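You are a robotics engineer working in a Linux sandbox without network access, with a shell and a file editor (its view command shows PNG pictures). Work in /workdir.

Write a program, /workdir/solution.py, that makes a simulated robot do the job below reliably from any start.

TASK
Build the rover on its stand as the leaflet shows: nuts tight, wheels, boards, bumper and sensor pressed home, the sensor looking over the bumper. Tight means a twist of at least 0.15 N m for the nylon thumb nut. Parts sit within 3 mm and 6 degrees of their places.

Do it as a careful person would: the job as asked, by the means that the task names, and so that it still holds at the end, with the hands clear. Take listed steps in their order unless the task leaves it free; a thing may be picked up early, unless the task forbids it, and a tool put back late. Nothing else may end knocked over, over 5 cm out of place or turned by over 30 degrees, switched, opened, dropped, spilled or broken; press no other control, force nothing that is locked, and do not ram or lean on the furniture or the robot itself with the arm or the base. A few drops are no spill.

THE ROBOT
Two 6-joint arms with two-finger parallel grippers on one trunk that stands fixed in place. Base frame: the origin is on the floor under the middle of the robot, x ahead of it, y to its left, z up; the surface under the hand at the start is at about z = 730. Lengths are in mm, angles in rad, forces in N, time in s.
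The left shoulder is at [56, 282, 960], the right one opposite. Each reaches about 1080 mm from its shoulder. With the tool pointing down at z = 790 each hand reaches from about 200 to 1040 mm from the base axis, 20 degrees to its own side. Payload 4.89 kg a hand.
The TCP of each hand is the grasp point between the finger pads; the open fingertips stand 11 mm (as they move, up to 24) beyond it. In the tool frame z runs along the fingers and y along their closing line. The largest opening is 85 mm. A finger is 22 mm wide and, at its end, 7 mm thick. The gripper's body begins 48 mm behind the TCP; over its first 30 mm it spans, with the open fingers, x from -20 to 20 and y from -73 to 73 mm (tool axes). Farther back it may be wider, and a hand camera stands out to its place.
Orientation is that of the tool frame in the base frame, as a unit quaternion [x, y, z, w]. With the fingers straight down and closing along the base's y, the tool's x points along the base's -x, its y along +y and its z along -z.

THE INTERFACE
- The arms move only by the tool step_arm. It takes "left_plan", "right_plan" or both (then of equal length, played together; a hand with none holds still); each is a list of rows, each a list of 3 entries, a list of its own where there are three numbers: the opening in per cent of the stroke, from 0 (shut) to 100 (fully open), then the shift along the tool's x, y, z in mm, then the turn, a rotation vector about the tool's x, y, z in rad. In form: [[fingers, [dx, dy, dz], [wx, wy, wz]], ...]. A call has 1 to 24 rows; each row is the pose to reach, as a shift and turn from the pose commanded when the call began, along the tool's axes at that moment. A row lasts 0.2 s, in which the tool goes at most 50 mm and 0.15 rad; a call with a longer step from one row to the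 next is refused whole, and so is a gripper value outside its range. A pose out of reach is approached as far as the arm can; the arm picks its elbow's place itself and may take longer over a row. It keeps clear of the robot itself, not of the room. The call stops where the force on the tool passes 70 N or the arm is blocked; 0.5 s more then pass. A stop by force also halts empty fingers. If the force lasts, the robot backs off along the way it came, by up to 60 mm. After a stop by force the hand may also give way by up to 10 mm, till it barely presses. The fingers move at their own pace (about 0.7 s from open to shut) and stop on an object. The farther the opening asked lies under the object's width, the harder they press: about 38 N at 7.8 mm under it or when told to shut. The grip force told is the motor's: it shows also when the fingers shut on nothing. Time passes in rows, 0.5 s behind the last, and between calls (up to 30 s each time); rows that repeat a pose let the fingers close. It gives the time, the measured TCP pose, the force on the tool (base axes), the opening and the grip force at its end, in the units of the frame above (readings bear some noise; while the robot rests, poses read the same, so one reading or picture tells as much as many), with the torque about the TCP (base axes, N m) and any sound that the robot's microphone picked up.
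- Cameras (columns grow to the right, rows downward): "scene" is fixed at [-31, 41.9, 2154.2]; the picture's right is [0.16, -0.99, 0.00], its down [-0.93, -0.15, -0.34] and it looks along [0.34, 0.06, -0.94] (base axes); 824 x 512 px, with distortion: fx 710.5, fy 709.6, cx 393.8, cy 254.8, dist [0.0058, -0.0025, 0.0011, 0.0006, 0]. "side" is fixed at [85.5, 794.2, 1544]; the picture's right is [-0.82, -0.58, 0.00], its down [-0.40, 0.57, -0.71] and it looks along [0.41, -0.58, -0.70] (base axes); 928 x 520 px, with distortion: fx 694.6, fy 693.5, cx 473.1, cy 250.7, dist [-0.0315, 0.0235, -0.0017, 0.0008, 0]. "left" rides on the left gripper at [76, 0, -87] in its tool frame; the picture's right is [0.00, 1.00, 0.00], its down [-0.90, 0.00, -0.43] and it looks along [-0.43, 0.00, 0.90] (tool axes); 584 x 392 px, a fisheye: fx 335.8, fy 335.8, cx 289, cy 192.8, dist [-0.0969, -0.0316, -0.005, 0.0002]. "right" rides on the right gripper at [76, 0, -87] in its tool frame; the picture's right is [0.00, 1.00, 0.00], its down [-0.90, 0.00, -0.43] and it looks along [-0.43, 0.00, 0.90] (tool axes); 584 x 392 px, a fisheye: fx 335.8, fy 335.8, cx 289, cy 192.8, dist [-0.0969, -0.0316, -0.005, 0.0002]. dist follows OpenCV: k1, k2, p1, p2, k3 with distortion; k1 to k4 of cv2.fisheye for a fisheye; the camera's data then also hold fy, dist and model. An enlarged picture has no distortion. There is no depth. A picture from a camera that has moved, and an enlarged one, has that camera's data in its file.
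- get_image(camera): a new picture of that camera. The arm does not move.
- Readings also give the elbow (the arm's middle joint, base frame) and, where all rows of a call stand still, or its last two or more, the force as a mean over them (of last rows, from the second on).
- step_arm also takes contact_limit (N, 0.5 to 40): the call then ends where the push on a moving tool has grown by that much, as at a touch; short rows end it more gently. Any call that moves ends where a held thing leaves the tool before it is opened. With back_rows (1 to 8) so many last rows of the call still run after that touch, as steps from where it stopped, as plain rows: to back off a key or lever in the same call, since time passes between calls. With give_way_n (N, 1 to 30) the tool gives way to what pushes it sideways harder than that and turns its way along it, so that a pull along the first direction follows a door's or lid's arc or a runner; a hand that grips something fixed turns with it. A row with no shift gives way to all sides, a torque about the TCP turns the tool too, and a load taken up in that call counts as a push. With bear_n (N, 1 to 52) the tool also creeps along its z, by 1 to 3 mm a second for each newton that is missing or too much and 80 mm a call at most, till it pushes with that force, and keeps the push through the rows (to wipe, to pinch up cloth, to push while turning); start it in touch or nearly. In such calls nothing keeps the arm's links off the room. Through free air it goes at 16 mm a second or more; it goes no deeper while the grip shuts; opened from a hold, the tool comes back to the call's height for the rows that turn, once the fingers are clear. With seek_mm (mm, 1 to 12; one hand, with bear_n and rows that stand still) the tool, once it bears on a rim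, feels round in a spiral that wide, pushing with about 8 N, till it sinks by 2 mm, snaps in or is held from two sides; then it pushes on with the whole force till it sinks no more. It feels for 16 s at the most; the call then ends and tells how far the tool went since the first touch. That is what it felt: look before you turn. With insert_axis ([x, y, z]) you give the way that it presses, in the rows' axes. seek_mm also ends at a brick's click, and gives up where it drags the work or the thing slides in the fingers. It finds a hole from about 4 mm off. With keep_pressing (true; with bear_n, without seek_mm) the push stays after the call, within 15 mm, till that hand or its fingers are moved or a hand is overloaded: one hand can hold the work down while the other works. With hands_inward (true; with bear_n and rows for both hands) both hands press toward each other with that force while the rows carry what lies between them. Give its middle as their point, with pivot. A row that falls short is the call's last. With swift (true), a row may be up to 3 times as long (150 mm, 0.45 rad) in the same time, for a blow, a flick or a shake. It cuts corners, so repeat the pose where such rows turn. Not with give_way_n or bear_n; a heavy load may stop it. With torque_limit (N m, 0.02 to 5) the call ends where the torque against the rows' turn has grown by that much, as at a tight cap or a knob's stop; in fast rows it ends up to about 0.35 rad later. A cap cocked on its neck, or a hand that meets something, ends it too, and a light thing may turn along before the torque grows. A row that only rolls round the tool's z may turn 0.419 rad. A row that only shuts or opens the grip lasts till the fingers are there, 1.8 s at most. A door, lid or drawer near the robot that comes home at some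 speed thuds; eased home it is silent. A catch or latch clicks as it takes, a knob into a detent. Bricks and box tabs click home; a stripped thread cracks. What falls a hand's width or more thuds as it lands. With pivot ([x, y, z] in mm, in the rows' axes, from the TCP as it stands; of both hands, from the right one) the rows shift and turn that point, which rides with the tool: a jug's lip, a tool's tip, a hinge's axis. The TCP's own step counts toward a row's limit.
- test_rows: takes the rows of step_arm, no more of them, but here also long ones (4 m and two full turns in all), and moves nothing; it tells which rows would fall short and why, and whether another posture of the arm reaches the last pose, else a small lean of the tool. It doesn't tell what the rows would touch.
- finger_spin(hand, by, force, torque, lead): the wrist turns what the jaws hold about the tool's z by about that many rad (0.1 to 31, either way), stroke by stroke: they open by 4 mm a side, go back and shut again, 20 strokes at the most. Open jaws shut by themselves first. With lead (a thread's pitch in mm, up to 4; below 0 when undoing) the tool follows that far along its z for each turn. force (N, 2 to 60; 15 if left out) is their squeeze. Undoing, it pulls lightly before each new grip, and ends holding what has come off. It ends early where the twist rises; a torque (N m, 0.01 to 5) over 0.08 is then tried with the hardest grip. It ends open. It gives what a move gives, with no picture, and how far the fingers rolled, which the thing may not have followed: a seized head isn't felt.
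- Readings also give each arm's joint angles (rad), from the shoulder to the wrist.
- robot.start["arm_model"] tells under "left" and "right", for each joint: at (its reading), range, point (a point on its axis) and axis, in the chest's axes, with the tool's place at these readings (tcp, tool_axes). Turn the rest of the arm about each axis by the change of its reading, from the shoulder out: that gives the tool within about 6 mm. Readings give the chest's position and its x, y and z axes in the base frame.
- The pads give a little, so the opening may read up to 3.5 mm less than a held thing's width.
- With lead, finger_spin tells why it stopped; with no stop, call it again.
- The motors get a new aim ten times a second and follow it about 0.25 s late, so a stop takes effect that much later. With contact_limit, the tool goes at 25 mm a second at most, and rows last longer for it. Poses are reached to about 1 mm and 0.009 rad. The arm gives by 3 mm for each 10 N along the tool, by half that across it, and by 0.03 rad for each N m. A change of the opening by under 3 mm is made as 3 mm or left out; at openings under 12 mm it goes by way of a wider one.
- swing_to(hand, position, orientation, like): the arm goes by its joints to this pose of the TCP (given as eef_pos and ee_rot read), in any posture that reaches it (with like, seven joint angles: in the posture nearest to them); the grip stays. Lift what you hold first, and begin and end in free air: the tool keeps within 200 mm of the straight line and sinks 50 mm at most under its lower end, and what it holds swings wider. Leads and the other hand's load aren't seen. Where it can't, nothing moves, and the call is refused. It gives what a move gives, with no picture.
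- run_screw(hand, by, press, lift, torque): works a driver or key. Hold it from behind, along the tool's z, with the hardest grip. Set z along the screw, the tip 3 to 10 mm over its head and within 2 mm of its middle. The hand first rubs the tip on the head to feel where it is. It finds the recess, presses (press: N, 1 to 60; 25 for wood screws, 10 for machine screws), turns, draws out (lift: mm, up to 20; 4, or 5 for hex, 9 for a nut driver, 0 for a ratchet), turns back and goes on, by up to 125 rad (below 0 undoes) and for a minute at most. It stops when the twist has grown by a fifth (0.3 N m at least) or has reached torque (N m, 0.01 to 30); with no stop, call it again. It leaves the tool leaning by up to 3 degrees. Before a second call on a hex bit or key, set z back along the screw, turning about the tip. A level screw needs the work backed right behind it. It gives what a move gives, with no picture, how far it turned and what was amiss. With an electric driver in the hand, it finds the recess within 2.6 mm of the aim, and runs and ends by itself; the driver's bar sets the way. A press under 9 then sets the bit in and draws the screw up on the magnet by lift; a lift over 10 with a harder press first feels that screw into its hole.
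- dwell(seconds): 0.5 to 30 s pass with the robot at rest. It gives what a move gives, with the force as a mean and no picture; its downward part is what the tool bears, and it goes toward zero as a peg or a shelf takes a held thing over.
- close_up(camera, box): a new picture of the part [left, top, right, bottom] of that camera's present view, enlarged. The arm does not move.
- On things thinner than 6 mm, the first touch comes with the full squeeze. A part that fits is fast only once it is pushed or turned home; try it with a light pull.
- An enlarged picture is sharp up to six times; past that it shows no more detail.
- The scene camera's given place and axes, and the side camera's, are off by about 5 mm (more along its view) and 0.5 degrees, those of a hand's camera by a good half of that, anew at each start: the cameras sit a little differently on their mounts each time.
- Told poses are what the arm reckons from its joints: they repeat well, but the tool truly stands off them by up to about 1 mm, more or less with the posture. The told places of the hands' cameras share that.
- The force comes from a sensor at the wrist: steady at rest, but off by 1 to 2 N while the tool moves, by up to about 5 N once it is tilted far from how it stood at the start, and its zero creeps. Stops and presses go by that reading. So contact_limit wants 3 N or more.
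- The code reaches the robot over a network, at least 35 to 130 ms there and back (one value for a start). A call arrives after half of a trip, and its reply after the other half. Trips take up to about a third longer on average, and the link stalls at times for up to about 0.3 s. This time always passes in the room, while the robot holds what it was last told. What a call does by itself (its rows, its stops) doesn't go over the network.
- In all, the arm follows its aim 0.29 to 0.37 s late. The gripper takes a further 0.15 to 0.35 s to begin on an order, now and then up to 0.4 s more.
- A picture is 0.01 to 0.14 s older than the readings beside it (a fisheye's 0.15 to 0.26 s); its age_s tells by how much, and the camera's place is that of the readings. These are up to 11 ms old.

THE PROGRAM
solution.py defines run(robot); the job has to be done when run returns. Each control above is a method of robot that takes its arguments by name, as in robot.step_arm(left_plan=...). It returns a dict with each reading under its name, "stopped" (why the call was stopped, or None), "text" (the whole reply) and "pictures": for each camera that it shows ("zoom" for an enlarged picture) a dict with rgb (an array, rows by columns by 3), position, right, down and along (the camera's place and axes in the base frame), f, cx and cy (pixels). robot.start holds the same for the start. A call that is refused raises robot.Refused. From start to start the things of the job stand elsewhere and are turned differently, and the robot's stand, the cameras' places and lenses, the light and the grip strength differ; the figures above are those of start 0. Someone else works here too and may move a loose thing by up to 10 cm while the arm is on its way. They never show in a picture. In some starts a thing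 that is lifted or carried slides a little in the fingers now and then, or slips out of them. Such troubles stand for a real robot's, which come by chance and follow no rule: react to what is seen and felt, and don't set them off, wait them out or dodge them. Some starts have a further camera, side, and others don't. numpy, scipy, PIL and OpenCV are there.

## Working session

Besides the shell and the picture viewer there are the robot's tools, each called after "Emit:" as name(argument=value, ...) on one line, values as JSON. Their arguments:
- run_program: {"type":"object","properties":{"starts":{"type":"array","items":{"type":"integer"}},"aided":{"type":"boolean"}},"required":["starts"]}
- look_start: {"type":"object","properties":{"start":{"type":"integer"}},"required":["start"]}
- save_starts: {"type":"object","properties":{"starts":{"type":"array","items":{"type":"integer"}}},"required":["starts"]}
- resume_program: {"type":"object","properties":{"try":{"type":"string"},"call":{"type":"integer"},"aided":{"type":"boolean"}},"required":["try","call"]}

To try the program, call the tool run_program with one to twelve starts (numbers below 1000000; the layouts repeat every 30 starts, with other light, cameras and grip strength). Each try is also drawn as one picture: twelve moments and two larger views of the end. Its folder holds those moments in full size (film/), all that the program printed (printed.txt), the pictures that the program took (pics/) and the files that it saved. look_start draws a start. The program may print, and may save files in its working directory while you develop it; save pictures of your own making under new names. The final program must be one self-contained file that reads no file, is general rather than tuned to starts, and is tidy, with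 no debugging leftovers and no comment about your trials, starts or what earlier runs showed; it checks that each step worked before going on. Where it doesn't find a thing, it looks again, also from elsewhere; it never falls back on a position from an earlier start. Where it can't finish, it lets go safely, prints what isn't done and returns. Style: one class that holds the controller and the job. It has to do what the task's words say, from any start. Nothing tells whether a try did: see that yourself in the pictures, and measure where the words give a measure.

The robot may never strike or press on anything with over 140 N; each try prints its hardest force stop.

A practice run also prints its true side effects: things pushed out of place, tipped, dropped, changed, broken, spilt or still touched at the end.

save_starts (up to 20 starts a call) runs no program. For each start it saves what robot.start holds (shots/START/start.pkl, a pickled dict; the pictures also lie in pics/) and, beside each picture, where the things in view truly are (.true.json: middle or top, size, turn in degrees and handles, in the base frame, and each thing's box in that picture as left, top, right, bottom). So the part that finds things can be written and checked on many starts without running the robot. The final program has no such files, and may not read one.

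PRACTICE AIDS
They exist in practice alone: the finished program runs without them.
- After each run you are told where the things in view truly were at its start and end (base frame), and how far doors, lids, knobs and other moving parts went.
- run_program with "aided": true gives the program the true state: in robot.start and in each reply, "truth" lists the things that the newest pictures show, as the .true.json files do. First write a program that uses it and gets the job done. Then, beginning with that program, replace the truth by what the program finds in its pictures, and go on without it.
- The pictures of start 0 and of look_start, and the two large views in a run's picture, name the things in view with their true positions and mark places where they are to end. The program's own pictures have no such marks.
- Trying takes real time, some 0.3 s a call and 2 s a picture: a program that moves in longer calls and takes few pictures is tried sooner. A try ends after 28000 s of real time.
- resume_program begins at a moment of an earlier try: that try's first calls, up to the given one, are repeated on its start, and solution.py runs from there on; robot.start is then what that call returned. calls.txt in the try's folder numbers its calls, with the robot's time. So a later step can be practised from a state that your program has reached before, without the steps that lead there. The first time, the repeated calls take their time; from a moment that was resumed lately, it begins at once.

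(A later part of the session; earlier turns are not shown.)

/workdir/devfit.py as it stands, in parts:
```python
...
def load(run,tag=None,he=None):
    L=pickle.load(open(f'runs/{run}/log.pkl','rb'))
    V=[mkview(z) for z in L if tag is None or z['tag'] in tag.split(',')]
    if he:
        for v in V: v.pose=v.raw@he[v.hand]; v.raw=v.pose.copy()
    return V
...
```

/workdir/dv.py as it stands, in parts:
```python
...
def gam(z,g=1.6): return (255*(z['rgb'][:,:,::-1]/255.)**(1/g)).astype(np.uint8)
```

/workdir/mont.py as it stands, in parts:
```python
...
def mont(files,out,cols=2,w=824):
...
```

```bash
cd /workdir && cat core.py devfit.py devmodels.py xlib.py mont.py dv.py; cat solution.py
```

```text
import glob
for _f in sorted(glob.glob('/workdir/src/[a-f]*.py')):
    exec(compile(open(_f).read(),_f,'exec'))
from core import *
import pickle
from mont import mont
np.set_printoptions(precision=2,suppress=True,linewidth=200)
def mkview(z):
    ax=np.array([z['right'],z['down'],z['along']]).T
    u,_,vt=np.linalg.svd(ax)
    v=Record(pose=frame(z['position'],u@vt),f=z['f'],centre=np.array([z['cx'],z['cy']]),rgb=z['rgb'],own=[],tag=z.get('tag'),hand=z.get('hand'),tool=z.get('pose'),n=z.get('n'))
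    v.smooth=cv2.GaussianBlur(z['rgb'],(0,0),.8).astype(np.float32)
    v.raw=v.pose.copy()
    return v
def load(run,tag=None,he=None):
    L=pickle.load(open(f'runs/{run}/log.pkl','rb'))
    V=[mkview(z) for z in L if tag is None or z['tag'] in tag.split(',')]
    if he:
        for v in V: v.pose=v.raw@he[v.hand]; v.raw=v.pose.copy()
    return V
def overlay(v,items,g=1.5,s=2,col=(0,255,255)):
    im=cv2.resize((255*(v.rgb[:,:,::-1]/255.)**(1/g)).astype(np.uint8),None,fx=s,fy=s,interpolation=cv2.INTER_CUBIC)
    for b,p in items:
        i=seen_edges(b,p,v,[(bb,pp) for bb,pp in items if bb is not b])
        for q in project(v,place(p,b.points[i])): cv2.circle(im,tuple(int(x) for x in ((q+.5)*s-.5)*16),int(16*max(1,s*.7)),col,-1,cv2.LINE_AA,4)
    return im
def rectify(v,F,xr,yr,s=8):
    X,Y=np.meshgrid(np.arange(xr[0],xr[1],1/s),np.arange(yr[1],yr[0],-1/s))
    uv=project(v,place(F,np.stack([X,Y,0*X],-1))).astype(np.float32)
    return cv2.remap(v.rgb[:,:,::-1].copy(),uv[...,0],uv[...,1],cv2.INTER_CUBIC)
def grid(im,xr,yr,s,g=10,gain=1.5):
    im=(255*(im/255.)**(1/gain)).astype(np.uint8)
    for x in range(int(np.ceil(xr[0]/g))*g,int(xr[1]),g):
        for y in range(int(np.ceil(yr[0]/g))*g,int(yr[1]),g): cv2.drawMarker(im,(int((x-xr[0])*s),int((yr[1]-y)*s)),(0,255,255),cv2.MARKER_CROSS,5)
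        cv2.putText(im,str(x),(int((x-xr[0])*s)-8,12),0,.4,(0,255,255),1)
    for y in range(int(np.ceil(yr[0]/g))*g,int(yr[1]),g): cv2.putText(im,str(y),(0,int((yr[1]-y)*s)+4),0,.4,(0,255,255),1)
    return im
def bundle(make,P,pose,V,free=(),he=False,reaches=(3,2,1.5,1,.7,.5,.3,.3),nuis=.3,nrot=1e-5,level=True,spacing=1.5,others=(),fixz=False,verbose=True,keep=False,fixpose=False):
    """dims + pose + handeye + per-stop nuisance (about the object)"""
    P=dict(P); free=list(free); keys=sorted({tuple(np.round(v.raw[:3,3],0)) for v in V})
    grp=[keys.index(tuple(np.round(v.raw[:3,3],0))) for v in V]
    nf=len(free); n=12+nf+6*len(keys); H=np.eye(4); nu=np.zeros((len(keys),6)); C=frame(pose[:3,3]); Ci=inverse(C)
    cam=lambda v,k: nudged(C,nu[k])@Ci@v.raw@H
    for reach in reaches:
        b=solid(make(Record(**P)),spacing); D=[]
        for k in free:
            c=solid(make(Record(**dict(P,**{k:P[k]+.02}))),50)
            D.append((c.starts[b.edge]+b.share[:,None]*(c.stops-c.starts)[b.edge]-b.points)/.02@pose[:3,:3].T)
        A=np.zeros((n,n)); g=np.zeros(n); res=[]
        for v,k in zip(V,grp):
            v.pose=cam(v,k)
            i=seen_edges(b,pose,v,others)
            if len(i)<5: continue
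            p=place(pose,b.points[i]); a,d,c=match_edges(v,p,b.tangents[i]@pose[:3,:3].T,reach)
            w=c*b.stretch[i]/(1+(d/(reach*.8))**2)
            J=np.zeros((len(i),n)); J[:,:3]=a; J[:,3:6]=np.cross(p-pose[:3,3],a)
            R=v.pose[:3,:3]; J[:,6:9]=-a@R; J[:,9:12]=-np.cross(p-v.pose[:3,3],a)@R
            for j in range(nf): J[:,12+j]=np.sum(D[j][i]*a,1)
            J[:,12+nf+6*k:18+nf+6*k]=-np.c_[a,np.cross(p-C[:3,3],a)]
            A+=J.T@(J*w[:,None]); g+=J.T@(w*d); res.append(np.c_[d,c])
        pr=np.full(n,1e-3); pr[3:5]=1e12 if level else 1e-3; pr[6:12]=1e-2 if he else 1e14; pr[12:12+nf]=.5
        if fixz: pr[2]=1e12
        if fixpose: pr[:6]=1e12
        pr[12+nf:]=np.tile([1/nuis**2]*3+[1/nrot**2]*3,len(keys)); g[12+nf:]-=pr[12+nf:]*nu.ravel()
        x=np.linalg.solve(A+np.diag(pr),g)
        pose=nudged(pose,x[:6]); H=H@nudged(np.eye(4),x[6:12]); nu+=x[12+nf:].reshape(-1,6)
        for j,k in enumerate(free): P[k]+=x[12+j]
    for v,k in zip(V,grp): v.pose=cam(v,k)
    if keep:
        for v in V: v.raw=v.pose.copy()
    res=np.vstack(res)
    if verbose:
        print('pose',pose[:3,3],Rotation.from_matrix(pose[:3,:3]).as_euler('xyz',degrees=True),'med',np.median(abs(res[res[:,1]>.5,0])).round(3),'inl',np.mean((abs(res[:,0])<.25)&(res[:,1]>.5)).round(2),'nuis',nu.std(0)*[1,1,1,57,57,57])
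        if he: print('he',H[:3,3],np.degrees(Rotation.from_matrix(H[:3,:3]).as_rotvec()))
        if free: print({k:round(float(P[k]),2) for k in free})
    return P,pose,H
from devfit import *
def wall(c,axis,span,inner,outer,z0,z1,ch,cv):
    """wall along axis (0/1), from inner face to outer face, chamfer at inner top"""
    s=np.sign(outer-inner)
    o=np.array([(inner,z0),(outer,z0),(outer,z1),(inner+s*ch,z1),(inner,z1-cv)])
    return prism(c,o if axis==0 else o[:,::-1],span,axis)
def pocket(c,x,y,a,b,t,h,ch,cv):
    return [wall(c,0,(x-a-t,x+a+t),y+s*b,y+s*(b+t),0,h,ch,cv) for s in (1,-1)]+[wall(c,1,(y-b-t,y+b+t),x+s*a,x+s*(a+t),0,h,ch,cv) for s in (1,-1)]
def deck(p):
    L=[block('orange',(-86,86),(-55,55),(-p.t,0))]
    for x,y,nx,ny in [(p.x1,p.y1,2,2),(p.x2,p.y2,2,4),(p.x3,p.y3,8,2),(p.x4,p.y4,2,6),(p.x5,p.y5,2,3),(p.x6,p.y6,5,2)]:
        L.append(block('black',(x-nx*1.27-p.e,x+nx*1.27+p.e),(y-ny*1.27-p.e,y+ny*1.27+p.e),(0,p.h)))
    L+=pocket('orange',p.px,0,p.pa,p.pb,p.pt,p.ph,p.ch,p.cv)
    for s in (1,-1):
        L.append(prism('white',[(p.t0,s*(p.ty-p.tw)),(p.t0,s*(p.ty+p.tw)),(p.t1,s*p.ty)],(0,.1)))
        L.append(disc('any',(s*p.hx,0),p.hr,(0,.1)))
    return L
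DECK=dict(t=3,x1=-61,y1=31,x2=-33,y2=31,x3=-4,y3=25.5,x4=-56,y4=-30,x5=-33.5,y5=-30,x6=-4,y6=-25.5,e=2.2,h=9,px=40,pa=6.3,pb=11.8,pt=2.4,ph=13,ch=1,cv=1,t0=62,t1=80,ty=32,tw=10,hx=72,hr=3.5)
def chassis(p):
    L=[block('dark',(-p.a,p.a),(-p.b,p.b),(-p.t,0),p.r),block('dark',(p.a,p.nx),(-p.ny,p.ny),(-p.t,0))]
    L+=pocket('dark',p.bx,0,p.ba,p.bb,p.bt,p.bh,p.bc,p.bv)+pocket('dark',p.px,0,p.pa,p.pb,p.pt,p.ph,p.pc,p.pv)
    L.append(prism('white',[(p.t0,-p.tw),(p.t0,p.tw),(p.t1,0)],(0,.1)))
    for s in (1,-1):
        L+=[disc('dark',(s*p.sx,0),p.sr,(0,p.sh)),disc('steel',(s*p.sx,0),p.ur,(p.sh,p.uh))]
        for u in (1,-1):
            L.append(wall('grey',0,(s*(p.c0-p.ct),s*(p.c1+p.ct)),u*p.d0,u*(p.d0-p.ct),0,p.h,p.ch,p.cv))
            L.append(wall('grey',0,(s*(p.c0-p.ct),s*p.c2),u*p.d1,u*(p.d1+p.ct),0,p.h,p.ch,p.cv))
            L.append(wall('grey',1,(u*(p.d0-p.ct),u*(p.d1+p.ct)),s*p.c0,s*(p.c0-p.ct),0,p.h,p.ch,p.cv))
            L.append(wall('grey',1,(u*(p.d0-p.ct),u*(p.d1+p.ct)),s*p.c1,s*(p.c1+p.ct),0,p.h,p.ch,p.cv))
    L.append(block('wood',(p.w0,p.w1),(-p.wy,p.wy),(-p.wz,-p.t),p.wr))
    for s in (1,-1): L.append(block('wood',(-p.ka,p.ka),(s*p.k0,s*p.k1),(-p.t,p.kh),1.5))
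    L.append(block('wood',(p.f0,p.f1),(-p.fa,p.fa),(-p.t,p.kh),1.5)); L.append(block('wood',(p.g0,p.g1),(-p.fa,p.fa),(-p.t,p.kh),1.5))
    return L
CHASSIS=dict(a=90,b=58,t=3,r=5,nx=107,ny=30,bx=0,ba=36.8,bb=19.8,bt=2,bh=6,bc=1,bv=1,px=98,pa=5.5,pb=15.5,pt=2,ph=9,pc=1,pv=1,t0=46,t1=60,tw=8,sx=72,sr=8,sh=26,ur=3,uh=43,c0=10.5,c1=75.5,c2=57,d0=34.5,d1=55.5,ct=2.4,h=9,ch=1,cv=1,w0=-98,w1=115,wy=45,wz=33,wr=3,ka=21,k0=58.5,k1=65.5,kh=4,f0=107.5,f1=114.5,fa=20,g0=-97.5,g1=-90.5)
def motor(p):
    return [block('teal',(p.g0,32),(-p.w,p.w),(0,p.h),p.r),disc('steel',(0,p.cz),p.cr,(p.k1,p.g0),0),block('black',(-32,p.k1),(-p.kw,p.kw),(p.k0,p.kh),p.kr),
      disc('white',(p.sx,0),p.br,(p.h,p.bh)),disc('white',(p.sx,0),p.sr,(p.bh,p.sh))]+[disc('steel',(p.dx,s*p.dy),p.dr,(p.h,p.h+.1)) for s in (1,-1)]
MOTOR=dict(g0=-5,w=11,h=19,r=2.5,cz=9.5,cr=9.4,k1=-26.5,kw=11,k0=0,kh=19,kr=2.5,sx=22,br=4,bh=21.5,sr=2.6,sh=33,dx=1,dy=7.5,dr=1.6)
def servo(p):
    return [block('green',(-p.a,p.a),(-p.b,p.b),(0,p.h)),disc('green',(p.x,0),p.r,(p.h,p.h2)),disc('steel',(p.x,0),p.sr,(p.h2,p.h3))]
SERVO=dict(a=11.5,b=6,h=23,x=0,r=5.6,h2=27,sr=2.4,h3=35)
def nut(p):
    return [disc('white',(0,0),p.r,(p.z0,14)),disc('dark',(0,0),p.hr,(14,14.1))]
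NUT=dict(r=11,z0=4,hr=3)
def wheel(p):
    return [disc('black',(0,0),p.r,(0,p.h)),disc('yellow',(0,0),p.hr,(p.h,p.h+.1))]
WHEEL=dict(r=27.3,h=20,hr=20.5)
def battery(p):
    return [block('blue',(-p.a,p.a),(-p.b,p.b),(0,p.h)),block('white',(-p.la,p.la),(-p.lb,p.lb),(p.h,p.h+.1))]
BATTERY=dict(a=36,b=19,h=19.5,la=23,lb=14)
def sensor(p):
    return [block('navy',(p.x0,p.x1),(-p.b,p.b),(p.z0,p.z1),p.r),disc('grey',(0,0),p.fr,(0,p.z0))]+[disc('steel',(s*p.ey,p.ez),p.er,(p.x1,p.ex),0) for s in(1,-1)]
SENSOR=dict(x0=-6,x1=6,b=22,z0=9,z1=29,r=2,fr=10,ey=13,ez=19,er=7.5,ex=13)
def bumper(p):
    return [block('yellow',(-p.a,p.a),(-p.b,p.b),(p.z0,p.z1),p.r),block('black',(p.x0,p.x1),(-p.fb,p.fb),(0,p.z0))]
BUMPER=dict(a=5,b=45,z0=10,z1=22,r=4,x0=-5,x1=5,fb=15)
def ctrl(p):
    return [block('purple',(-31,31),(-16,16),(p.z0,p.z1),p.r),block('beige',(p.a0,p.a1),(p.b0,p.b1),(p.z1,p.h),1),block('steel',(p.c0,p.c1),(p.d0,p.d1),(p.z1,p.h2),1.5),block('black',(p.e0,p.e1),(p.f0,p.f1),(p.z1,p.h3))]
def recv(p):
    return [block('pcb',(-20,20),(-12,12),(p.z0,p.z1),p.r),block('beige',(p.a0,p.a1),(p.b0,p.b1),(p.z1,p.h),1)]
def driver(p):
    return [block('red',(-17,17),(-15,15),(p.z0,p.z1),p.r),block('black',(p.a0,p.a1),(p.b0,p.b1),(p.z1,p.h))]
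def tipz(w): return 11+np.sqrt(57.5**2-(37-(85.2-w)/2)**2)-44
def pads(p,w):
    t=tipz(w)+p.dz; L=[]
    for s in (1,-1):
        a=np.radians(np.linspace(0,90,5))
        o=[(t-p.l,-p.a),(t-p.l,p.a)]+[(t-p.r+p.r*np.sin(k),p.a-p.r+p.r*np.cos(k)) for k in a]+[(t-p.r+p.r*np.cos(k),-p.a+p.r-p.r*np.sin(k)) for k in a]
        L.append(prism('finger',o,(s*(w/2+p.dy),s*(w/2+p.t)),1))
    return L
PAD=dict(dz=0,l=37.5,a=11,r=5,dy=0,t=6.5)
def plugs(p,n1,n2): return [block('black',(x-p.pw,x+p.pw),(y-n*1.27-p.pe,y+n*1.27+p.pe),(p.pz,p.z0)) for x,y,n in ((p.p1,p.q1,n1),(p.p2,p.q2,n2))]
PL=dict(pw=2.54,pe=0.01,pz=0,q1=0,q2=0)
CTRL=dict(PL,z0=7,z1=8.6,r=1.5,a0=-5,a1=13,b0=-5,b1=11,h=12,c0=-30,c1=-21,d0=-2,d1=7,h2=12,e0=18.5,e1=25.5,f0=-1.5,f1=7.5,h3=10,p1=-25.5,p2=25.5)
RECV=dict(PL,z0=7,z1=8.6,r=1.5,a0=-5,a1=13,b0=-8,b1=8,h=18,p1=-14.5,p2=14.5)
DRIVER=dict(PL,z0=7,z1=8.6,r=1.5,a0=-7,a1=11,b0=-9,b1=9,h=22,p1=-11.5,p2=11.5)
def motor(p):
    return [block('teal',(p.g0,32),(-p.w,p.w),(0,p.h),p.r),block('steel',(p.k1,p.g0),(-p.cw,p.cw),(p.cz,p.h-p.cz),p.cr,0),block('black',(-32,p.k1),(-p.w,p.w),(0,p.h),p.r),
      disc('white',(p.sx,0),p.br,(p.h,p.bh)),disc('white',(p.sx,0),p.sr,(p.bh,p.sh))]+[disc('steel',(p.dx,s*p.dy),p.dr,(p.h,p.h+.1)) for s in (1,-1)]
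MOTOR=dict(g0=-5,w=11,h=19,r=2.6,cz=.5,cw=10,cr=7,k1=-26,sx=21,br=4.2,bh=22.6,sr=2.7,sh=32.3,dx=1,dy=7.5,dr=1.6)
def ring(c,ri,ro,ends,n=24):
    a=np.linspace(0,2*np.pi,n+1); u=np.c_[np.cos(a),np.sin(a)]
    return [prism(c,[ri*u[i],ro*u[i],ro*u[i+1],ri*u[i+1]],ends) for i in range(n)]
def wheel(p):
    return ring('black',p.ri,p.ro,(p.z0,p.z1))+[disc('yellow',(0,0),p.ri+.1,(0,p.h)),disc('black',(0,0),p.hr,(-.1,.3))]
WHEEL=dict(ri=20.4,ro=27.6,z0=.5,z1=19.5,h=16.5,hr=3.8)
def sensor(p):
    return [block('navy',(p.x0,p.x1),(-p.b,p.b),(p.z0,p.z1),p.r),disc('grey',(0,0),p.fr,(0,p.z0)),disc('black',(0,0),p.hr,(-.1,.3))]+[disc('steel',(s*p.ey,p.ez),p.er,(p.x1,p.ex),0) for s in(1,-1)]
SENSOR=dict(x0=-9.5,x1=4.5,b=23,z0=8,z1=30,r=2.2,fr=11,ey=13,ez=19,er=8,ex=11,hr=3)
def nut(p):
    return [disc('white',(0,0),p.r,(p.z0,p.z1)),disc('white',(0,0),p.br,(0,p.z0)),disc('dark',(0,0),p.hr,(p.z1,p.z1+.1)),disc('dark',(0,0),p.h2,(-.1,.3))]
NUT=dict(r=11.3,z0=4,z1=14,hr=3.3,br=7,h2=4.5)
def battery(p):
    return [block('blue',(-p.a,p.a),(-p.b,p.b),(p.z0,p.h)),block('white',(-p.la,p.la),(-p.lb,p.lb),(p.h,p.h+.1)),block('blue',(-p.a+p.c,p.a-p.c),(-p.b+p.c,p.b-p.c),(0,p.z0))]
BATTERY=dict(a=36,b=19,h=19.5,la=22,lb=15,z0=1.5,c=1.2)
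import numpy as np, time, os, cv2, pickle
from scipy.spatial.transform import Rotation as Rot
np.set_printoptions(precision=2,suppress=True,linewidth=200)
DOWN=np.diag([-1.,1,-1])
CAM_P=np.array([76,0,-87.]); CAM_R=np.array([[0,1,0],[-.9032,0,-.4292],[-.4292,0,.9032]]).T
def T(R=None,p=(0,0,0)):
    M=np.eye(4); M[:3,3]=p
    if R is not None: M[:3,:3]=R
    return M
def rx(a): return Rot.from_euler('x',a,degrees=True).as_matrix()
def ry(a): return Rot.from_euler('y',a,degrees=True).as_matrix()
def rz(a): return Rot.from_euler('z',a,degrees=True).as_matrix()
class X:
    def __init__(s,robot):
        s.r=robot; s.last=dict(robot.start); s.g={'left':100,'right':100}; s.n=0; s.log=[]
        if 'left_eef_pos' not in s.last: s.up(robot.dwell(seconds=.5))
    def up(s,r):
        s.last.update(r); return r
    def pose(s,h): return T(Rot.from_quat(s.last[h+'_ee_rot']).as_matrix(),s.last[h+'_eef_pos'])
    def rep(s,h,tag=''):
        l=s.last; print(tag,h,l['time_s'],l[h+'_eef_pos'],'F',l[h+'_ft_force'],'M',l[h+'_moment'],'o',l[h+'_opening'],l[h+'_grip_force'],l['stopped'],[x for x in l['text'].split('\n') if not x.startswith(('left_','right_','chest','time_s','left joints','right joints'))])
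    def go(s,h,P,step=45,ang=.14,g=None,hold=0,**kw):
        if g is not None: s.g[h]=g
        while True:
            D=np.linalg.inv(s.pose(h))@P; w=Rot.from_matrix(D[:3,:3]).as_rotvec(); d=D[:3,3]
            n=max(1,int(np.ceil(max(np.linalg.norm(d)/step,np.linalg.norm(w)/ang))))
            rows=[[s.g[h],list(d*k/n),list(w*k/n)] for k in range(1,min(n,24)+1)]
            rows+= [rows[-1]]*min(hold,24-len(rows))
            r=s.up(s.r.step_arm(**{h+'_plan':rows},**kw))
            if r['stopped']: s.rep(h,'STOP')
            if n<=24 or r['stopped']: return r
    def grip(s,h,g,n=1):
        s.g[h]=g; return s.up(s.r.step_arm(**{h+'_plan':[[g,[0,0,0],[0,0,0]]]*n}))
    def view(s,h,p,yaw=0,tilt=0,d=200):
        R=rz(yaw)@ry(tilt)@DOWN
        c=np.array(p)-R@CAM_R[:,2]*d
        return T(R,c-R@CAM_P)
    def zoom(s,h,p,size,tag='',cam=None):
        C=s.pose(h)@T(CAM_R,CAM_P); q=C[:3,:3].T@(np.array(p)-C[:3,3])
        u,v=cv2.fisheye.projectPoints(q.reshape(1,1,3),np.zeros(3),np.zeros(3),np.array([[335.8,0,289],[0,335.8,192.8],[0,0,1]]),np.array([-0.0969,-0.0316,-0.005,0.0002]))[0].ravel()
        a=335.8*size/2/np.linalg.norm(q)
        box=[u-a,v-a*392/584,u+a,v+a*392/584]
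        box=[int(round(x)) for x in np.clip(box,0,[584,392,584,392])]
        r=s.r.close_up(camera=h,box=box); z=r['pictures']['zoom']
        s.n+=1
        0 and print('zoom',s.n,tag,box,z['f'],z['cx'],z['cy'],z['rgb'].shape)
        s.log.append(dict(z,tag=tag,hand=h,pose=s.pose(h),last={k:v for k,v in s.last.items() if k!='pictures'},box=box,n=s.n))
        return z
    def save(s):
        pickle.dump(s.log,open('log.pkl','wb'))
def tip(w): return 11+np.sqrt(57.5**2-(37-(85.2-w)/2)**2)-44
def axes(z,x):
    z=np.array(z,float); z/=np.linalg.norm(z); x=np.array(x,float); x-=z*(x@z); x/=np.linalg.norm(x); return np.c_[x,np.cross(z,x),z]
import sys,cv2,numpy as np
def mont(files,out,cols=2,w=824):
    ims=[]
    for f in files:
        im=cv2.imread(f) if isinstance(f,str) else f
        s=w/im.shape[1]
        im=cv2.resize(im,None,fx=s,fy=s,interpolation=cv2.INTER_AREA if s<1 else cv2.INTER_CUBIC)
        if isinstance(f,str): cv2.putText(im,f.split('/')[-1][:-4],(4,14),0,.45,(0,255,255),1)
        ims.append(im)
    h=max(i.shape[0] for i in ims)
    ims=[cv2.copyMakeBorder(i[:,:w],0,h-i.shape[0],0,max(0,w-i.shape[1]),0) for i in ims]
    while len(ims)%cols: ims.append(np.zeros_like(ims[0]))
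    cv2.imwrite(out,np.vstack([np.hstack(ims[i:i+cols]) for i in range(0,len(ims),cols)]))
if __name__=='__main__':
    mont(sys.argv[4:],sys.argv[1],int(sys.argv[2]),int(sys.argv[3]))
import numpy as np, cv2, pickle
from xlib import T,rx,ry,rz,CAM_R,CAM_P
from mont import mont
def proj(z,P):
    q=(np.asarray(P)-z['position'])@np.array([z['right'],z['down'],z['along']]).T
    return q[...,:2]/q[...,2:]*z['f']+[z['cx'],z['cy']]
def rect(z,F,xr,yr,s=8,grid=10,gain=1):
    xs=np.arange(xr[0],xr[1],1/s); ys=np.arange(yr[1],yr[0],-1/s)
    X,Y=np.meshgrid(xs,ys); P=np.stack([X,Y,0*X],-1)@F[:3,:3].T+F[:3,3]
    uv=proj(z,P).astype(np.float32)
    im=cv2.remap(z['rgb'][:,:,::-1].copy(),uv[...,0],uv[...,1],cv2.INTER_CUBIC)
    if gain!=1: im=(255*(im/255.)**(1/gain)).astype(np.uint8)
    if grid:
        for x in range(int(np.ceil(xr[0]/grid))*grid,int(xr[1]),grid):
            for y in range(int(np.ceil(yr[0]/grid))*grid,int(yr[1]),grid):
                cv2.drawMarker(im,(int((x-xr[0])*s),int((yr[1]-y)*s)),(0,255,255),cv2.MARKER_CROSS,5)
            cv2.putText(im,str(x),(int((x-xr[0])*s)-8,12),0,.4,(0,255,255),1)
        for y in range(int(np.ceil(yr[0]/grid))*grid,int(yr[1]),grid): cv2.putText(im,str(y),(0,int((yr[1]-y)*s)+4),0,.4,(0,255,255),1)
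    return im
def gam(z,g=1.6): return (255*(z['rgb'][:,:,::-1]/255.)**(1/g)).astype(np.uint8)
import sys; sys.path.insert(0,'/workdir')
from xlib import *
def run(robot):
    x=X(robot)
    def own(h,tag):
        r=robot.close_up(camera=h,box=[110,150,470,392]); x.log.append(dict(r['pictures']['zoom'],tag=tag,hand=h,pose=x.pose(h),last={k:v for k,v in x.last.items() if k!='pictures'}))
    # gripper seen by the other hand
    p=np.array([600,-60,1000.])
    x.go('left',T(axes((0,-.9,-.43),(0,0,1)),[600,200,1000]))
    x.go('right',T(rz(90)@DOWN,p))
    for g in (100,65,25):
        x.grip('right',g); x.zoom('left',p+[0,0,40],200,'front'); x.log[-1]['other']=x.pose('right')
    x.zoom('left',p+[0,0,100],600,'front'); x.log[-1]['other']=x.pose('right')
    x.go('right',T(DOWN,p))
    x.zoom('left',p+[0,0,40],230,'front'); x.log[-1]['other']=x.pose('right')
    x.zoom('left',p+[0,0,100],600,'front'); x.log[-1]['other']=x.pose('right')
    x.go('right',T(DOWN,[450,-400,1100]))
    # calibration set
    for h,s in (('left',1),('right',-1)):
        for c,yaw,tilt in [((540,90,900),0,0),((450,190,900),0,0),((450,-10,900),0,0),((500,90,1100),0,0),((600,20,950),90,0),((560,160,950),-90,0),((570,90,980),160*s,0),((620,90,950),0,25),((580,90,950),90,-20)]:
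            x.go(h,T(rz(yaw)@ry(tilt)@DOWN,c),g=100); x.zoom(h,(585,85,780),230,'cal')
        x.go(h,T(DOWN,[450,130*s+85,830]))
        for g in (100,70,45,20):
            x.grip(h,g,2); own(h,'fing')
        x.go(h,T(DOWN,[450,400*s,1100]),g=100)
    # accuracy: repeated relative steps
    h='left'
    x.go(h,T(DOWN,[450,250,850])); x.rep(h,'arr')
    x.up(robot.dwell(seconds=1)); x.rep(h,'dwell')
    for d in ([.5,0,0],[.5,0,0],[0,.3,0],[0,.3,0],[0,0,.5],[-1,-.6,-.5],[20,0,0],[-20,0,0],[0,0,40],[0,0,-40]):
        x.up(robot.step_arm(left_plan=[[100,d,[0,0,0]]])); x.rep(h,str(d))
    for g in (100,65,25,0):
        x.go(h,T(DOWN,[450,250,775]),g=g,hold=3)
        x.go(h,T(DOWN,[450,250,745]),step=2,contact_limit=4); 
        x.up(robot.dwell(seconds=.5)); x.rep(h,'touch %d'%g); print(x.pose(h)[2,3]-tip(x.last['left_opening']))
    x.go(h,T(DOWN,[550,300,1000]),g=100)
    for c in ((800,100,800),(800,300,800),(900,-100,900)):
        x.zoom(h,c,500,'leaf')
    x.save()
```

View /workdir/start0/pics/000_scene.png

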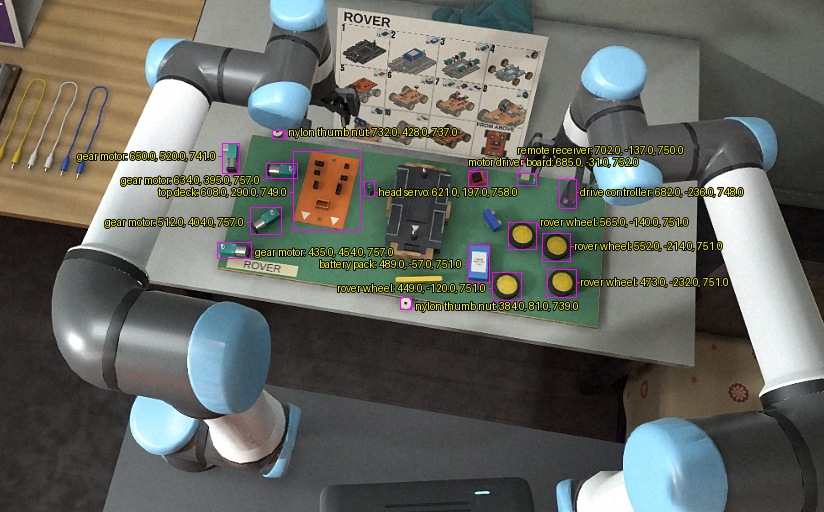

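View /workdir/start0/pics/000_side.png

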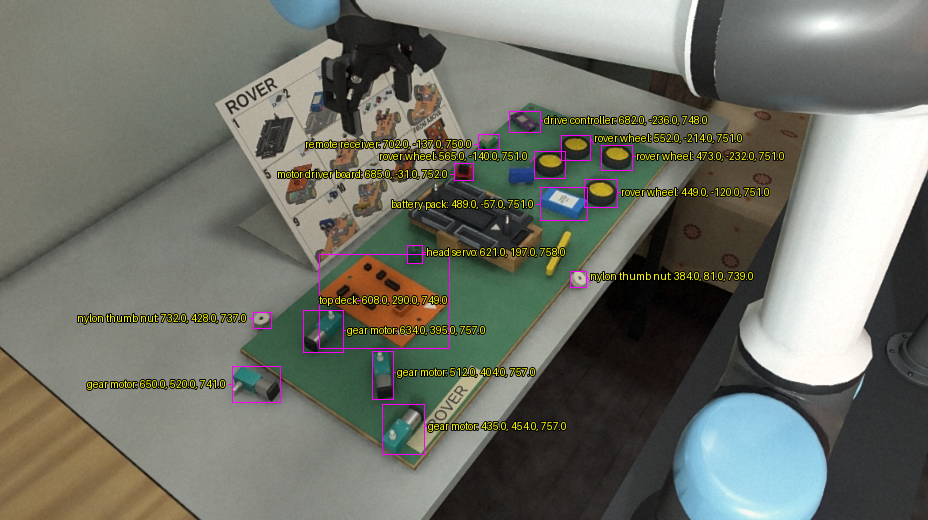

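```bash
cd /workdir && ls shots/0 shots/0/pics v | head -120; python -c "
import pickle
s=pickle.load(open('shots/0/start.pkl','rb'))
print(s.keys())
for k,v in s['pictures'].items(): print(k,{a:(b if a!='rgb' else b.shape) for a,b in v.items()})
print(s['arm_model'])
"; cat shots/0/pics/*scene*.true.json | head -60
```

```text
shots/0:
pics
start.pkl

shots/0/pics:
000_left.json
000_left.png
000_left.true.json
000_right.json
000_right.png
000_right.true.json
000_scene.json
000_scene.png
000_scene.true.json
000_side.json
000_side.png
000_side.true.json

v:
a.png
b.png
m0.png
m1.png
m2.png
m3.png
m4.png
dict_keys(['stopped', 'text', 'time_s', 'left_eef_pos', 'left_ee_rot', 'left_ft_force', 'left_moment', 'left_opening', 'left_grip_force', 'left_joint angles', 'left_elbow', 'right_eef_pos', 'right_ee_rot', 'right_ft_force', 'right_moment', 'right_opening', 'right_grip_force', 'right_joint angles', 'right_elbow', 'chest position', 'chest axes', 'pictures', 'arm_model'])
scene {'position': array([ -31. ,   41.9, 2154.2]), 'right': array([ 0.1626, -0.9867,  0.    ]), 'down': array([-0.9275, -0.1528, -0.3413]), 'along': array([ 0.3367,  0.0555, -0.94  ]), 'f': 710.5, 'cx': 393.8, 'cy': 254.8, 'fy': 709.6, 'dist': array([ 0.0058, -0.0025,  0.0011,  0.0006,  0.    ]), 'model': 'radial', 'age_s': 0.128, 'rgb': (512, 824, 3)}
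right {'position': array([ 461.5, -154.1, 1188.3]), 'right': array([ 1.0e-04,  1.0e+00, -1.4e-03]), 'down': array([9.033e-01, 5.000e-04, 4.290e-01]), 'along': array([ 0.429 , -0.0013, -0.9033]), 'f': 335.8, 'cx': 289.0, 'cy': 192.8, 'fy': 335.8, 'dist': array([-0.0969, -0.0316, -0.005 ,  0.0002]), 'model': 'fisheye', 'age_s': 0.18, 'rgb': (392, 584, 3)}
left {'position': array([ 514.8,  273.3, 1169.3]), 'right': array([ 4.e-04,  1.e+00, -2.e-04]), 'down': array([ 9.025e-01, -3.000e-04,  4.307e-01]), 'along': array([ 4.307e-01, -4.000e-04, -9.025e-01]), 'f': 335.8, 'cx': 289.0, 'cy': 192.8, 'fy': 335.8, 'dist': array([-0.0969, -0.0316, -0.005 ,  0.0002]), 'model': 'fisheye', 'age_s': 0.165, 'rgb': (392, 584, 3)}
side {'position': array([  85.5,  794.2, 1544. ]), 'right': array([-0.8174, -0.576 ,  0.    ]), 'down': array([-0.4034,  0.5724, -0.7139]), 'along': array([ 0.4112, -0.5835, -0.7003]), 'f': 694.6, 'cx': 473.1, 'cy': 250.7, 'fy': 693.5, 'dist': array([-0.0315,  0.0235, -0.0017,  0.0008,  0.    ]), 'model': 'radial', 'age_s': 0.121, 'rgb': (520, 928, 3)}
{'left': {'at': [0.02548, 0.11065, 0.0, 1.61007, 1.72089, 1.57062, 0.02583], 'range': [[-2.96706, 2.96706], [-1.65806, 1.95477], [0.0, 0.0], [0.03491, 2.86234], [-1.15192, 4.76475], [-2.96706, 2.96706], [-3.05433, 3.05433]], 'point': [[60.0, 420.0, 0.0], [56.5, 282.0, 0.0], [56.5, 282.0, 0.0], [106.7, 411.8, 422.4], [494.2, 402.0, 363.9], [491.0, 275.0, 363.9], [591.0, 272.5, 263.9]], 'axis': [[0.0, 0.0, -1.0], [0.0254, 0.9997, 0.0], [0.0, 0.0, 0.0], [0.0254, 0.9997, 0.0], [-0.0254, -0.9997, 0.0], [0.9997, -0.0254, 0.0002], [-0.0002, 0.0001, 1.0]], 'slides': [False, False, False, False, False, False, False], 'tcp': [591.0, 272.4, 121.8], 'tool_axes': [[-1.0, -0.0005, -0.0002], [-0.0005, 1.0, -0.0001], [0.0002, -0.0001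, -1.0]]}, 'right': {'at': [0.26023, 0.09617, 0.0, 1.57394, 1.66819, 1.57167, 0.25936], 'range': [[-2.96706, 2.96706], [-1.65806, 1.95477], [0.0, 0.0], [0.03491, 2.86234], [-1.15192, 4.76475], [-2.96706, 2.96706], [-3.05433, 3.05433]], 'point': [[60.0, -420.0, 0.0], [24.5, -286.6, 0.0], [24.5, -286.6, 0.0], [97.7, -402.7, 423.0], [474.6, -302.4, 384.1], [441.9, -179.7, 384.1], [538.4, -154.1, 284.0]], 'axis': [[0.0, 0.0, 1.0], [-0.2572, 0.9664, 0.0], [0.0, 0.0, 0.0], [-0.2572, 0.9664, 0.0], [0.2572, -0.9664, 0.0], [-0.9664, -0.2572, 0.0019], [-0.0016, -0.0012, -1.0]], 'slides': [False, False, False, False, False, False, False], 'tcp': [538.2, -154.3, 141.9], 'tool_axes': [[-1.0, -0.0008, 0.0016], [-0.0008, 1.0, -0.0012], [-0.0016, -0.0012, -1.0]]}}
{"time_s": 0.0, "things": [{"name": "battery pack", "centre": [489.0, -57.0, 751.0], "size": [38.0, 72.0, 20.0], "yaw": -86.0, "tilt": 0, "foot_top_z": [741.0, 760.0], "box": [468, 245, 489, 282]}, {"name": "gear motor", "centre": [435.0, 454.0, 757.0], "size": [64.0, 22.0, 33.0], "yaw": -87.0, "tilt": 0, "foot_top_z": [741.0, 774.0], "box": [217, 242, 251, 258]}, {"name": "gear motor", "centre": [634.0, 395.0, 757.0], "size": [64.0, 22.0, 33.0], "yaw": 94.0, "tilt": 0, "foot_top_z": [741.0, 774.0], "box": [266, 163, 297, 178]}, {"name": "gear motor", "centre": [512.0, 404.0, 757.0], "size": [64.0, 22.0, 33.0], "yaw": 136.0, "tilt": 0, "foot_top_z": [741.0, 774.0], "box": [250, 207, 281, 234]}, {"name": "gear motor", "centre": [650.0, 520.0, 741.0], "size": [64.0, 22.0, 33.0], "yaw": -171.0, "tilt": 90, "foot_top_z": [730.0, 752.0], "box": [222, 143, 239, 173]}, {"name": "top deck", "centre": [608.0, 290.0, 749.0], "size": [110.0, 172.0, 16.0], "yaw": -92.0, "tilt": 0, "foot_top_z": [741.0, 757.0], "box": [293, 151, 360, 230]},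 {"name": "head servo", "centre": [621.0, 197.0, 758.0], "size": [23.0, 12.0, 35.0], "yaw": 40.0, "tilt": 0, "foot_top_z": [741.0, 776.0], "box": [364, 181, 374, 196]}, {"name": "rover wheel", "centre": [449.0, -120.0, 751.0], "size": [56.0, 55.0, 20.0], "yaw": 2.0, "tilt": 0, "foot_top_z": [741.0, 761.0], "box": [492, 272, 521, 300]}, {"name": "rover wheel", "centre": [473.0, -232.0, 751.0], "size": [56.0, 55.0, 20.0], "yaw": -90.0, "tilt": 0, "foot_top_z": [741.0, 761.0], "box": [547, 269, 576, 297]}, {"name": "rover wheel", "centre": [565.0, -140.0, 751.0], "size": [56.0, 55.0, 20.0], "yaw": -90.0, "tilt": 0, "foot_top_z": [741.0, 761.0], "box": [508, 222, 536, 249]}, {"name": "rover wheel", "centre": [552.0, -214.0, 751.0], "size": [56.0, 55.0, 20.0], "yaw": -84.0, "tilt": 0, "foot_top_z": [741.0, 761.0], "box": [542, 233, 570, 261]}, {"name": "nylon thumb nut", "centre": [732.0, 428.0, 737.0], "size": [23.0, 22.0, 14.0], "yaw": 147.0, "tilt": 0, "foot_top_z": [730.0, 744.0], "box": [272, 130, 284, 138]}, {"name": "nylon thumb nut", "centre": [384.0, 81.0, 739.0], "size": [23.0, 22.0, 14.0], "yaw": 109.0, "tilt": 32, "foot_top_z": [727.0, 752.0], "box": [400, 297, 411, 309]}, {"name": "drive controller", "centre": [682.0, -236.0, 748.0], "size": [62.0, 32.0, 13.0], "yaw": -20.0, "tilt": 0, "foot_top_z": [741.0, 754.0], "box": [559, 179, 576, 208]}, {"name": "motor driver board", "centre": [685.0, -31.0, 752.0], "size": [30.0, 34.0, 22.0], "yaw": 26.0, "tilt": 0, "foot_top_z": [741.0, 763.0], "box": [468, 171, 487, 186]}, {"name": "remote receiver", "centre": [702.0, -137.0, 750.0], "size": [24.0, 40.0, 18.0], "yaw": -1.0, "tilt": 0, "foot_top_z": [741.0, 759.0], "box": [517, 173, 536, 185]}]}
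```

```bash
cd /workdir && ls runs runs/004_start0/pics | head -80; python -c "
from devfit import *
for r in ['006_start0','007_start0','008_start0']:
    L=pickle.load(open(f'runs/{r}/log.pkl','rb'))
    print(r,[(i,z['tag'],z['hand'][0]) for i,z in enumerate(L)])
"
```

```text
runs:
004_start0
005_start0
006_start0
007_start0
008_start0

runs/004_start0/pics:
000_left.json
000_left.png
000_right.json
000_right.png
000_scene.json
000_scene.png
000_side.json
000_side.png
001_zoom.json
001_zoom.png
002_zoom.json
002_zoom.png
003_zoom.json
003_zoom.png
004_zoom.json
004_zoom.png
005_zoom.json
005_zoom.png
006_zoom.json
006_zoom.png
008_right.json
008_right.png
009_zoom.json
009_zoom.png
006_start0 [(0, 'chassis', 'l'), (1, 'chassis', 'l'), (2, 'chassis', 'l'), (3, 'chassis', 'l'), (4, 'chassis', 'l'), (5, 'deck', 'l'), (6, 'deck', 'l'), (7, 'deck', 'l'), (8, 'chassis', 'l'), (9, 'chassis', 'l'), (10, 'chassis', 'l'), (11, 'chassis', 'l'), (12, 'chassis', 'l'), (13, 'deck', 'l'), (14, 'deck', 'l'), (15, 'deck', 'l'), (16, 'chassis', 'l'), (17, 'chassis', 'l'), (18, 'chassis', 'l'), (19, 'chassis', 'l'), (20, 'chassis', 'l'), (21, 'deck', 'l'), (22, 'deck', 'l'), (23, 'deck', 'l'), (24, 'chassis', 'l'), (25, 'chassis', 'l'), (26, 'chassis', 'l'), (27, 'chassis', 'l'), (28, 'chassis', 'l'), (29, 'deck', 'l'), (30, 'deck', 'l'), (31, 'deck', 'l'), (32, 'chassis', 'l'), (33, 'chassis', 'l'), (34, 'chassis', 'l'), (35, 'chassis', 'l'), (36, 'chassis', 'l'), (37, 'deck', 'l'), (38, 'deck', 'l'), (39, 'deck', 'l'), (40, 'chassis', 'l'), (41, 'chassis', 'l'), (42, 'chassis', 'l'), (43, 'chassis', 'l'), (44, 'chassis', 'l'), (45, 'deck', 'l'), (46, 'deck', 'l'), (47, 'deck', 'l'), (48, 'chassis', 'l'), (49, 'chassis', 'l'), (50, 'chassis', 'l'), (51, 'chassis', 'l'), (52, 'chassis',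 'l'), (53, 'deck', 'l'), (54, 'deck', 'l'), (55, 'deck', 'l'), (56, 'chassis', 'l'), (57, 'chassis', 'l'), (58, 'chassis', 'l'), (59, 'chassis', 'l'), (60, 'chassis', 'l'), (61, 'deck', 'l'), (62, 'deck', 'l'), (63, 'deck', 'l'), (64, 'chassis', 'l'), (65, 'chassis', 'l'), (66, 'chassis', 'l'), (67, 'chassis', 'l'), (68, 'chassis', 'l'), (69, 'deck', 'l'), (70, 'deck', 'l'), (71, 'deck', 'l'), (72, 'motor', 'l'), (73, 'nut', 'l'), (74, 'servo', 'l'), (75, 'motor', 'l'), (76, 'nut', 'l'), (77, 'servo', 'l'), (78, 'motor', 'l'), (79, 'nut', 'l'), (80, 'servo', 'l'), (81, 'motor', 'l'), (82, 'nut', 'l'), (83, 'servo', 'l'), (84, 'motor', 'l'), (85, 'nut', 'l'), (86, 'servo', 'l'), (87, 'motor', 'l'), (88, 'nut', 'l'), (89, 'servo', 'l'), (90, 'motor', 'l'), (91, 'nut', 'l'), (92, 'servo', 'l'), (93, 'motor', 'l'), (94, 'nut', 'l'), (95, 'servo', 'l'), (96, 'ctrl', 'r'), (97, 'recv', 'r'), (98, 'x', 'r'), (99, 'driver', 'r'), (100, 'sensor', 'r'), (101, 'wheel', 'r'), (102, 'x', 'r'), (103, 'battery', 'r'), (104, 'bumper', 'r'), (105, 'ctrl', 'r'), (106, 'recv', 'r'), (107, 'x', 'r'), (108, 'driver', 'r'), (109, 'sensor', 'r'), (110, 'wheel', 'r'), (111, 'x', 'r'), (112, 'battery', 'r'), (113, 'bumper', 'r'), (114, 'ctrl', 'r'), (115, 'recv', 'r'), (116, 'x', 'r'), (117, 'driver', 'r'), (118, 'sensor', 'r'), (119, 'wheel', 'r'), (120, 'x', 'r'), (121, 'battery', 'r'), (122, 'bumper', 'r'), (123, 'ctrl', 'r'), (124, 'recv', 'r'), (125, 'x', 'r'), (126, 'driver', 'r'), (127, 'sensor', 'r'), (128, 'wheel', 'r'), (129, 'x', 'r'), (130, 'battery', 'r'), (131, 'bumper', 'r'), (132, 'ctrl', 'r'), (133, 'recv', 'r'), (134, 'x', 'r'), (135, 'driver', 'r'), (136, 'sensor', 'r'), (137, 'wheel', 'r'), (138, 'x', 'r'), (139, 'battery', 'r'), (140, 'bumper', 'r'), (141, 'ctrl', 'r'), (142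, 'recv', 'r'), (143, 'x', 'r'), (144, 'driver', 'r'), (145, 'sensor', 'r'), (146, 'wheel', 'r'), (147, 'x', 'r'), (148, 'battery', 'r'), (149, 'bumper', 'r'), (150, 'ctrl', 'r'), (151, 'recv', 'r'), (152, 'x', 'r'), (153, 'driver', 'r'), (154, 'sensor', 'r'), (155, 'wheel', 'r'), (156, 'x', 'r'), (157, 'battery', 'r'), (158, 'bumper', 'r'), (159, 'ctrl', 'r'), (160, 'recv', 'r'), (161, 'x', 'r'), (162, 'driver', 'r'), (163, 'sensor', 'r'), (164, 'wheel', 'r'), (165, 'x', 'r'), (166, 'battery', 'r'), (167, 'bumper', 'r')]
007_start0 [(0, 'ctrl_own', 'r'), (1, 'ctrl', 'l'), (2, 'ctrl', 'l'), (3, 'ctrl', 'l'), (4, 'ctrl', 'l'), (5, 'ctrl', 'l'), (6, 'ctrl', 'l'), (7, 'recv_own', 'r'), (8, 'recv', 'l'), (9, 'recv', 'l'), (10, 'recv', 'l'), (11, 'recv', 'l'), (12, 'recv', 'l'), (13, 'recv', 'l'), (14, 'driver_own', 'r'), (15, 'driver', 'l'), (16, 'driver', 'l'), (17, 'driver', 'l'), (18, 'driver', 'l'), (19, 'driver', 'l'), (20, 'driver', 'l'), (21, 'sensor_own', 'r'), (22, 'sensor', 'l'), (23, 'sensor', 'l'), (24, 'sensor', 'l'), (25, 'sensor', 'l'), (26, 'sensor', 'l'), (27, 'sensor', 'l'), (28, 'bumper_own', 'r'), (29, 'bumper', 'l'), (30, 'bumper', 'l'), (31, 'bumper', 'l'), (32, 'bumper', 'l'), (33, 'bumper', 'l'), (34, 'bumper', 'l'), (35, 'wheel_own', 'r'), (36, 'wheel', 'l'), (37, 'wheel', 'l'), (38, 'wheel', 'l'), (39, 'wheel', 'l'), (40, 'wheel', 'l'), (41, 'wheel', 'l'), (42, 'battery_own', 'r'), (43, 'battery', 'l'), (44, 'battery', 'l'), (45, 'battery', 'l'), (46, 'battery', 'l'), (47, 'battery', 'l'), (48, 'battery', 'l'), (49, 'nut_own', 'l'), (50, 'nut', 'r'), (51, 'nut', 'r'), (52, 'nut', 'r'), (53, 'nut', 'r'), (54, 'nut', 'r'), (55, 'nut', 'r'), (56, 'servo_own', 'l'), (57, 'servo', 'r'), (58, 'servo', 'r'), (59, 'servo', 'r'), (60, 'servo', 'r'), (61, 'servo',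 'r'), (62, 'servo', 'r'), (63, 'motor_own', 'l'), (64, 'motor', 'r'), (65, 'motor', 'r'), (66, 'motor', 'r'), (67, 'motor', 'r'), (68, 'motor', 'r'), (69, 'motor', 'r')]
008_start0 [(0, 'front', 'l'), (1, 'front', 'l'), (2, 'front', 'l'), (3, 'front', 'l'), (4, 'front', 'l'), (5, 'front', 'l'), (6, 'cal', 'l'), (7, 'cal', 'l'), (8, 'cal', 'l'), (9, 'cal', 'l'), (10, 'cal', 'l'), (11, 'cal', 'l'), (12, 'cal', 'l'), (13, 'cal', 'l'), (14, 'cal', 'l'), (15, 'fing', 'l'), (16, 'fing', 'l'), (17, 'fing', 'l'), (18, 'fing', 'l'), (19, 'cal', 'r'), (20, 'cal', 'r'), (21, 'cal', 'r'), (22, 'cal', 'r'), (23, 'cal', 'r'), (24, 'cal', 'r'), (25, 'cal', 'r'), (26, 'cal', 'r'), (27, 'cal', 'r'), (28, 'fing', 'r'), (29, 'fing', 'r'), (30, 'fing', 'r'), (31, 'fing', 'r'), (32, 'leaf', 'l'), (33, 'leaf', 'l'), (34, 'leaf', 'l')]
```

```bash
cd /workdir && python -c "
from devfit import *
from dv import gam
L=pickle.load(open('runs/007_start0/log.pkl','rb'))
mont([gam(L[i],1.3) for i in (0,7,14,21,28,35,42,49,56,63,36,38)],'v/a.png',4,400)
L=pickle.load(open('runs/008_start0/log.pkl','rb'))
mont([gam(L[i],1.3) for i in (0,3,4,5,6,10,15,18,32,33,34,13)],'v/b.png',4,400)
import cv2
ims=[cv2.imread('runs/004_start0/pics/%03d_zoom.png'%i) for i in range(1,7)]
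mont(ims,'v/m0.png',2,824)
"
```

```text
(no output)
```

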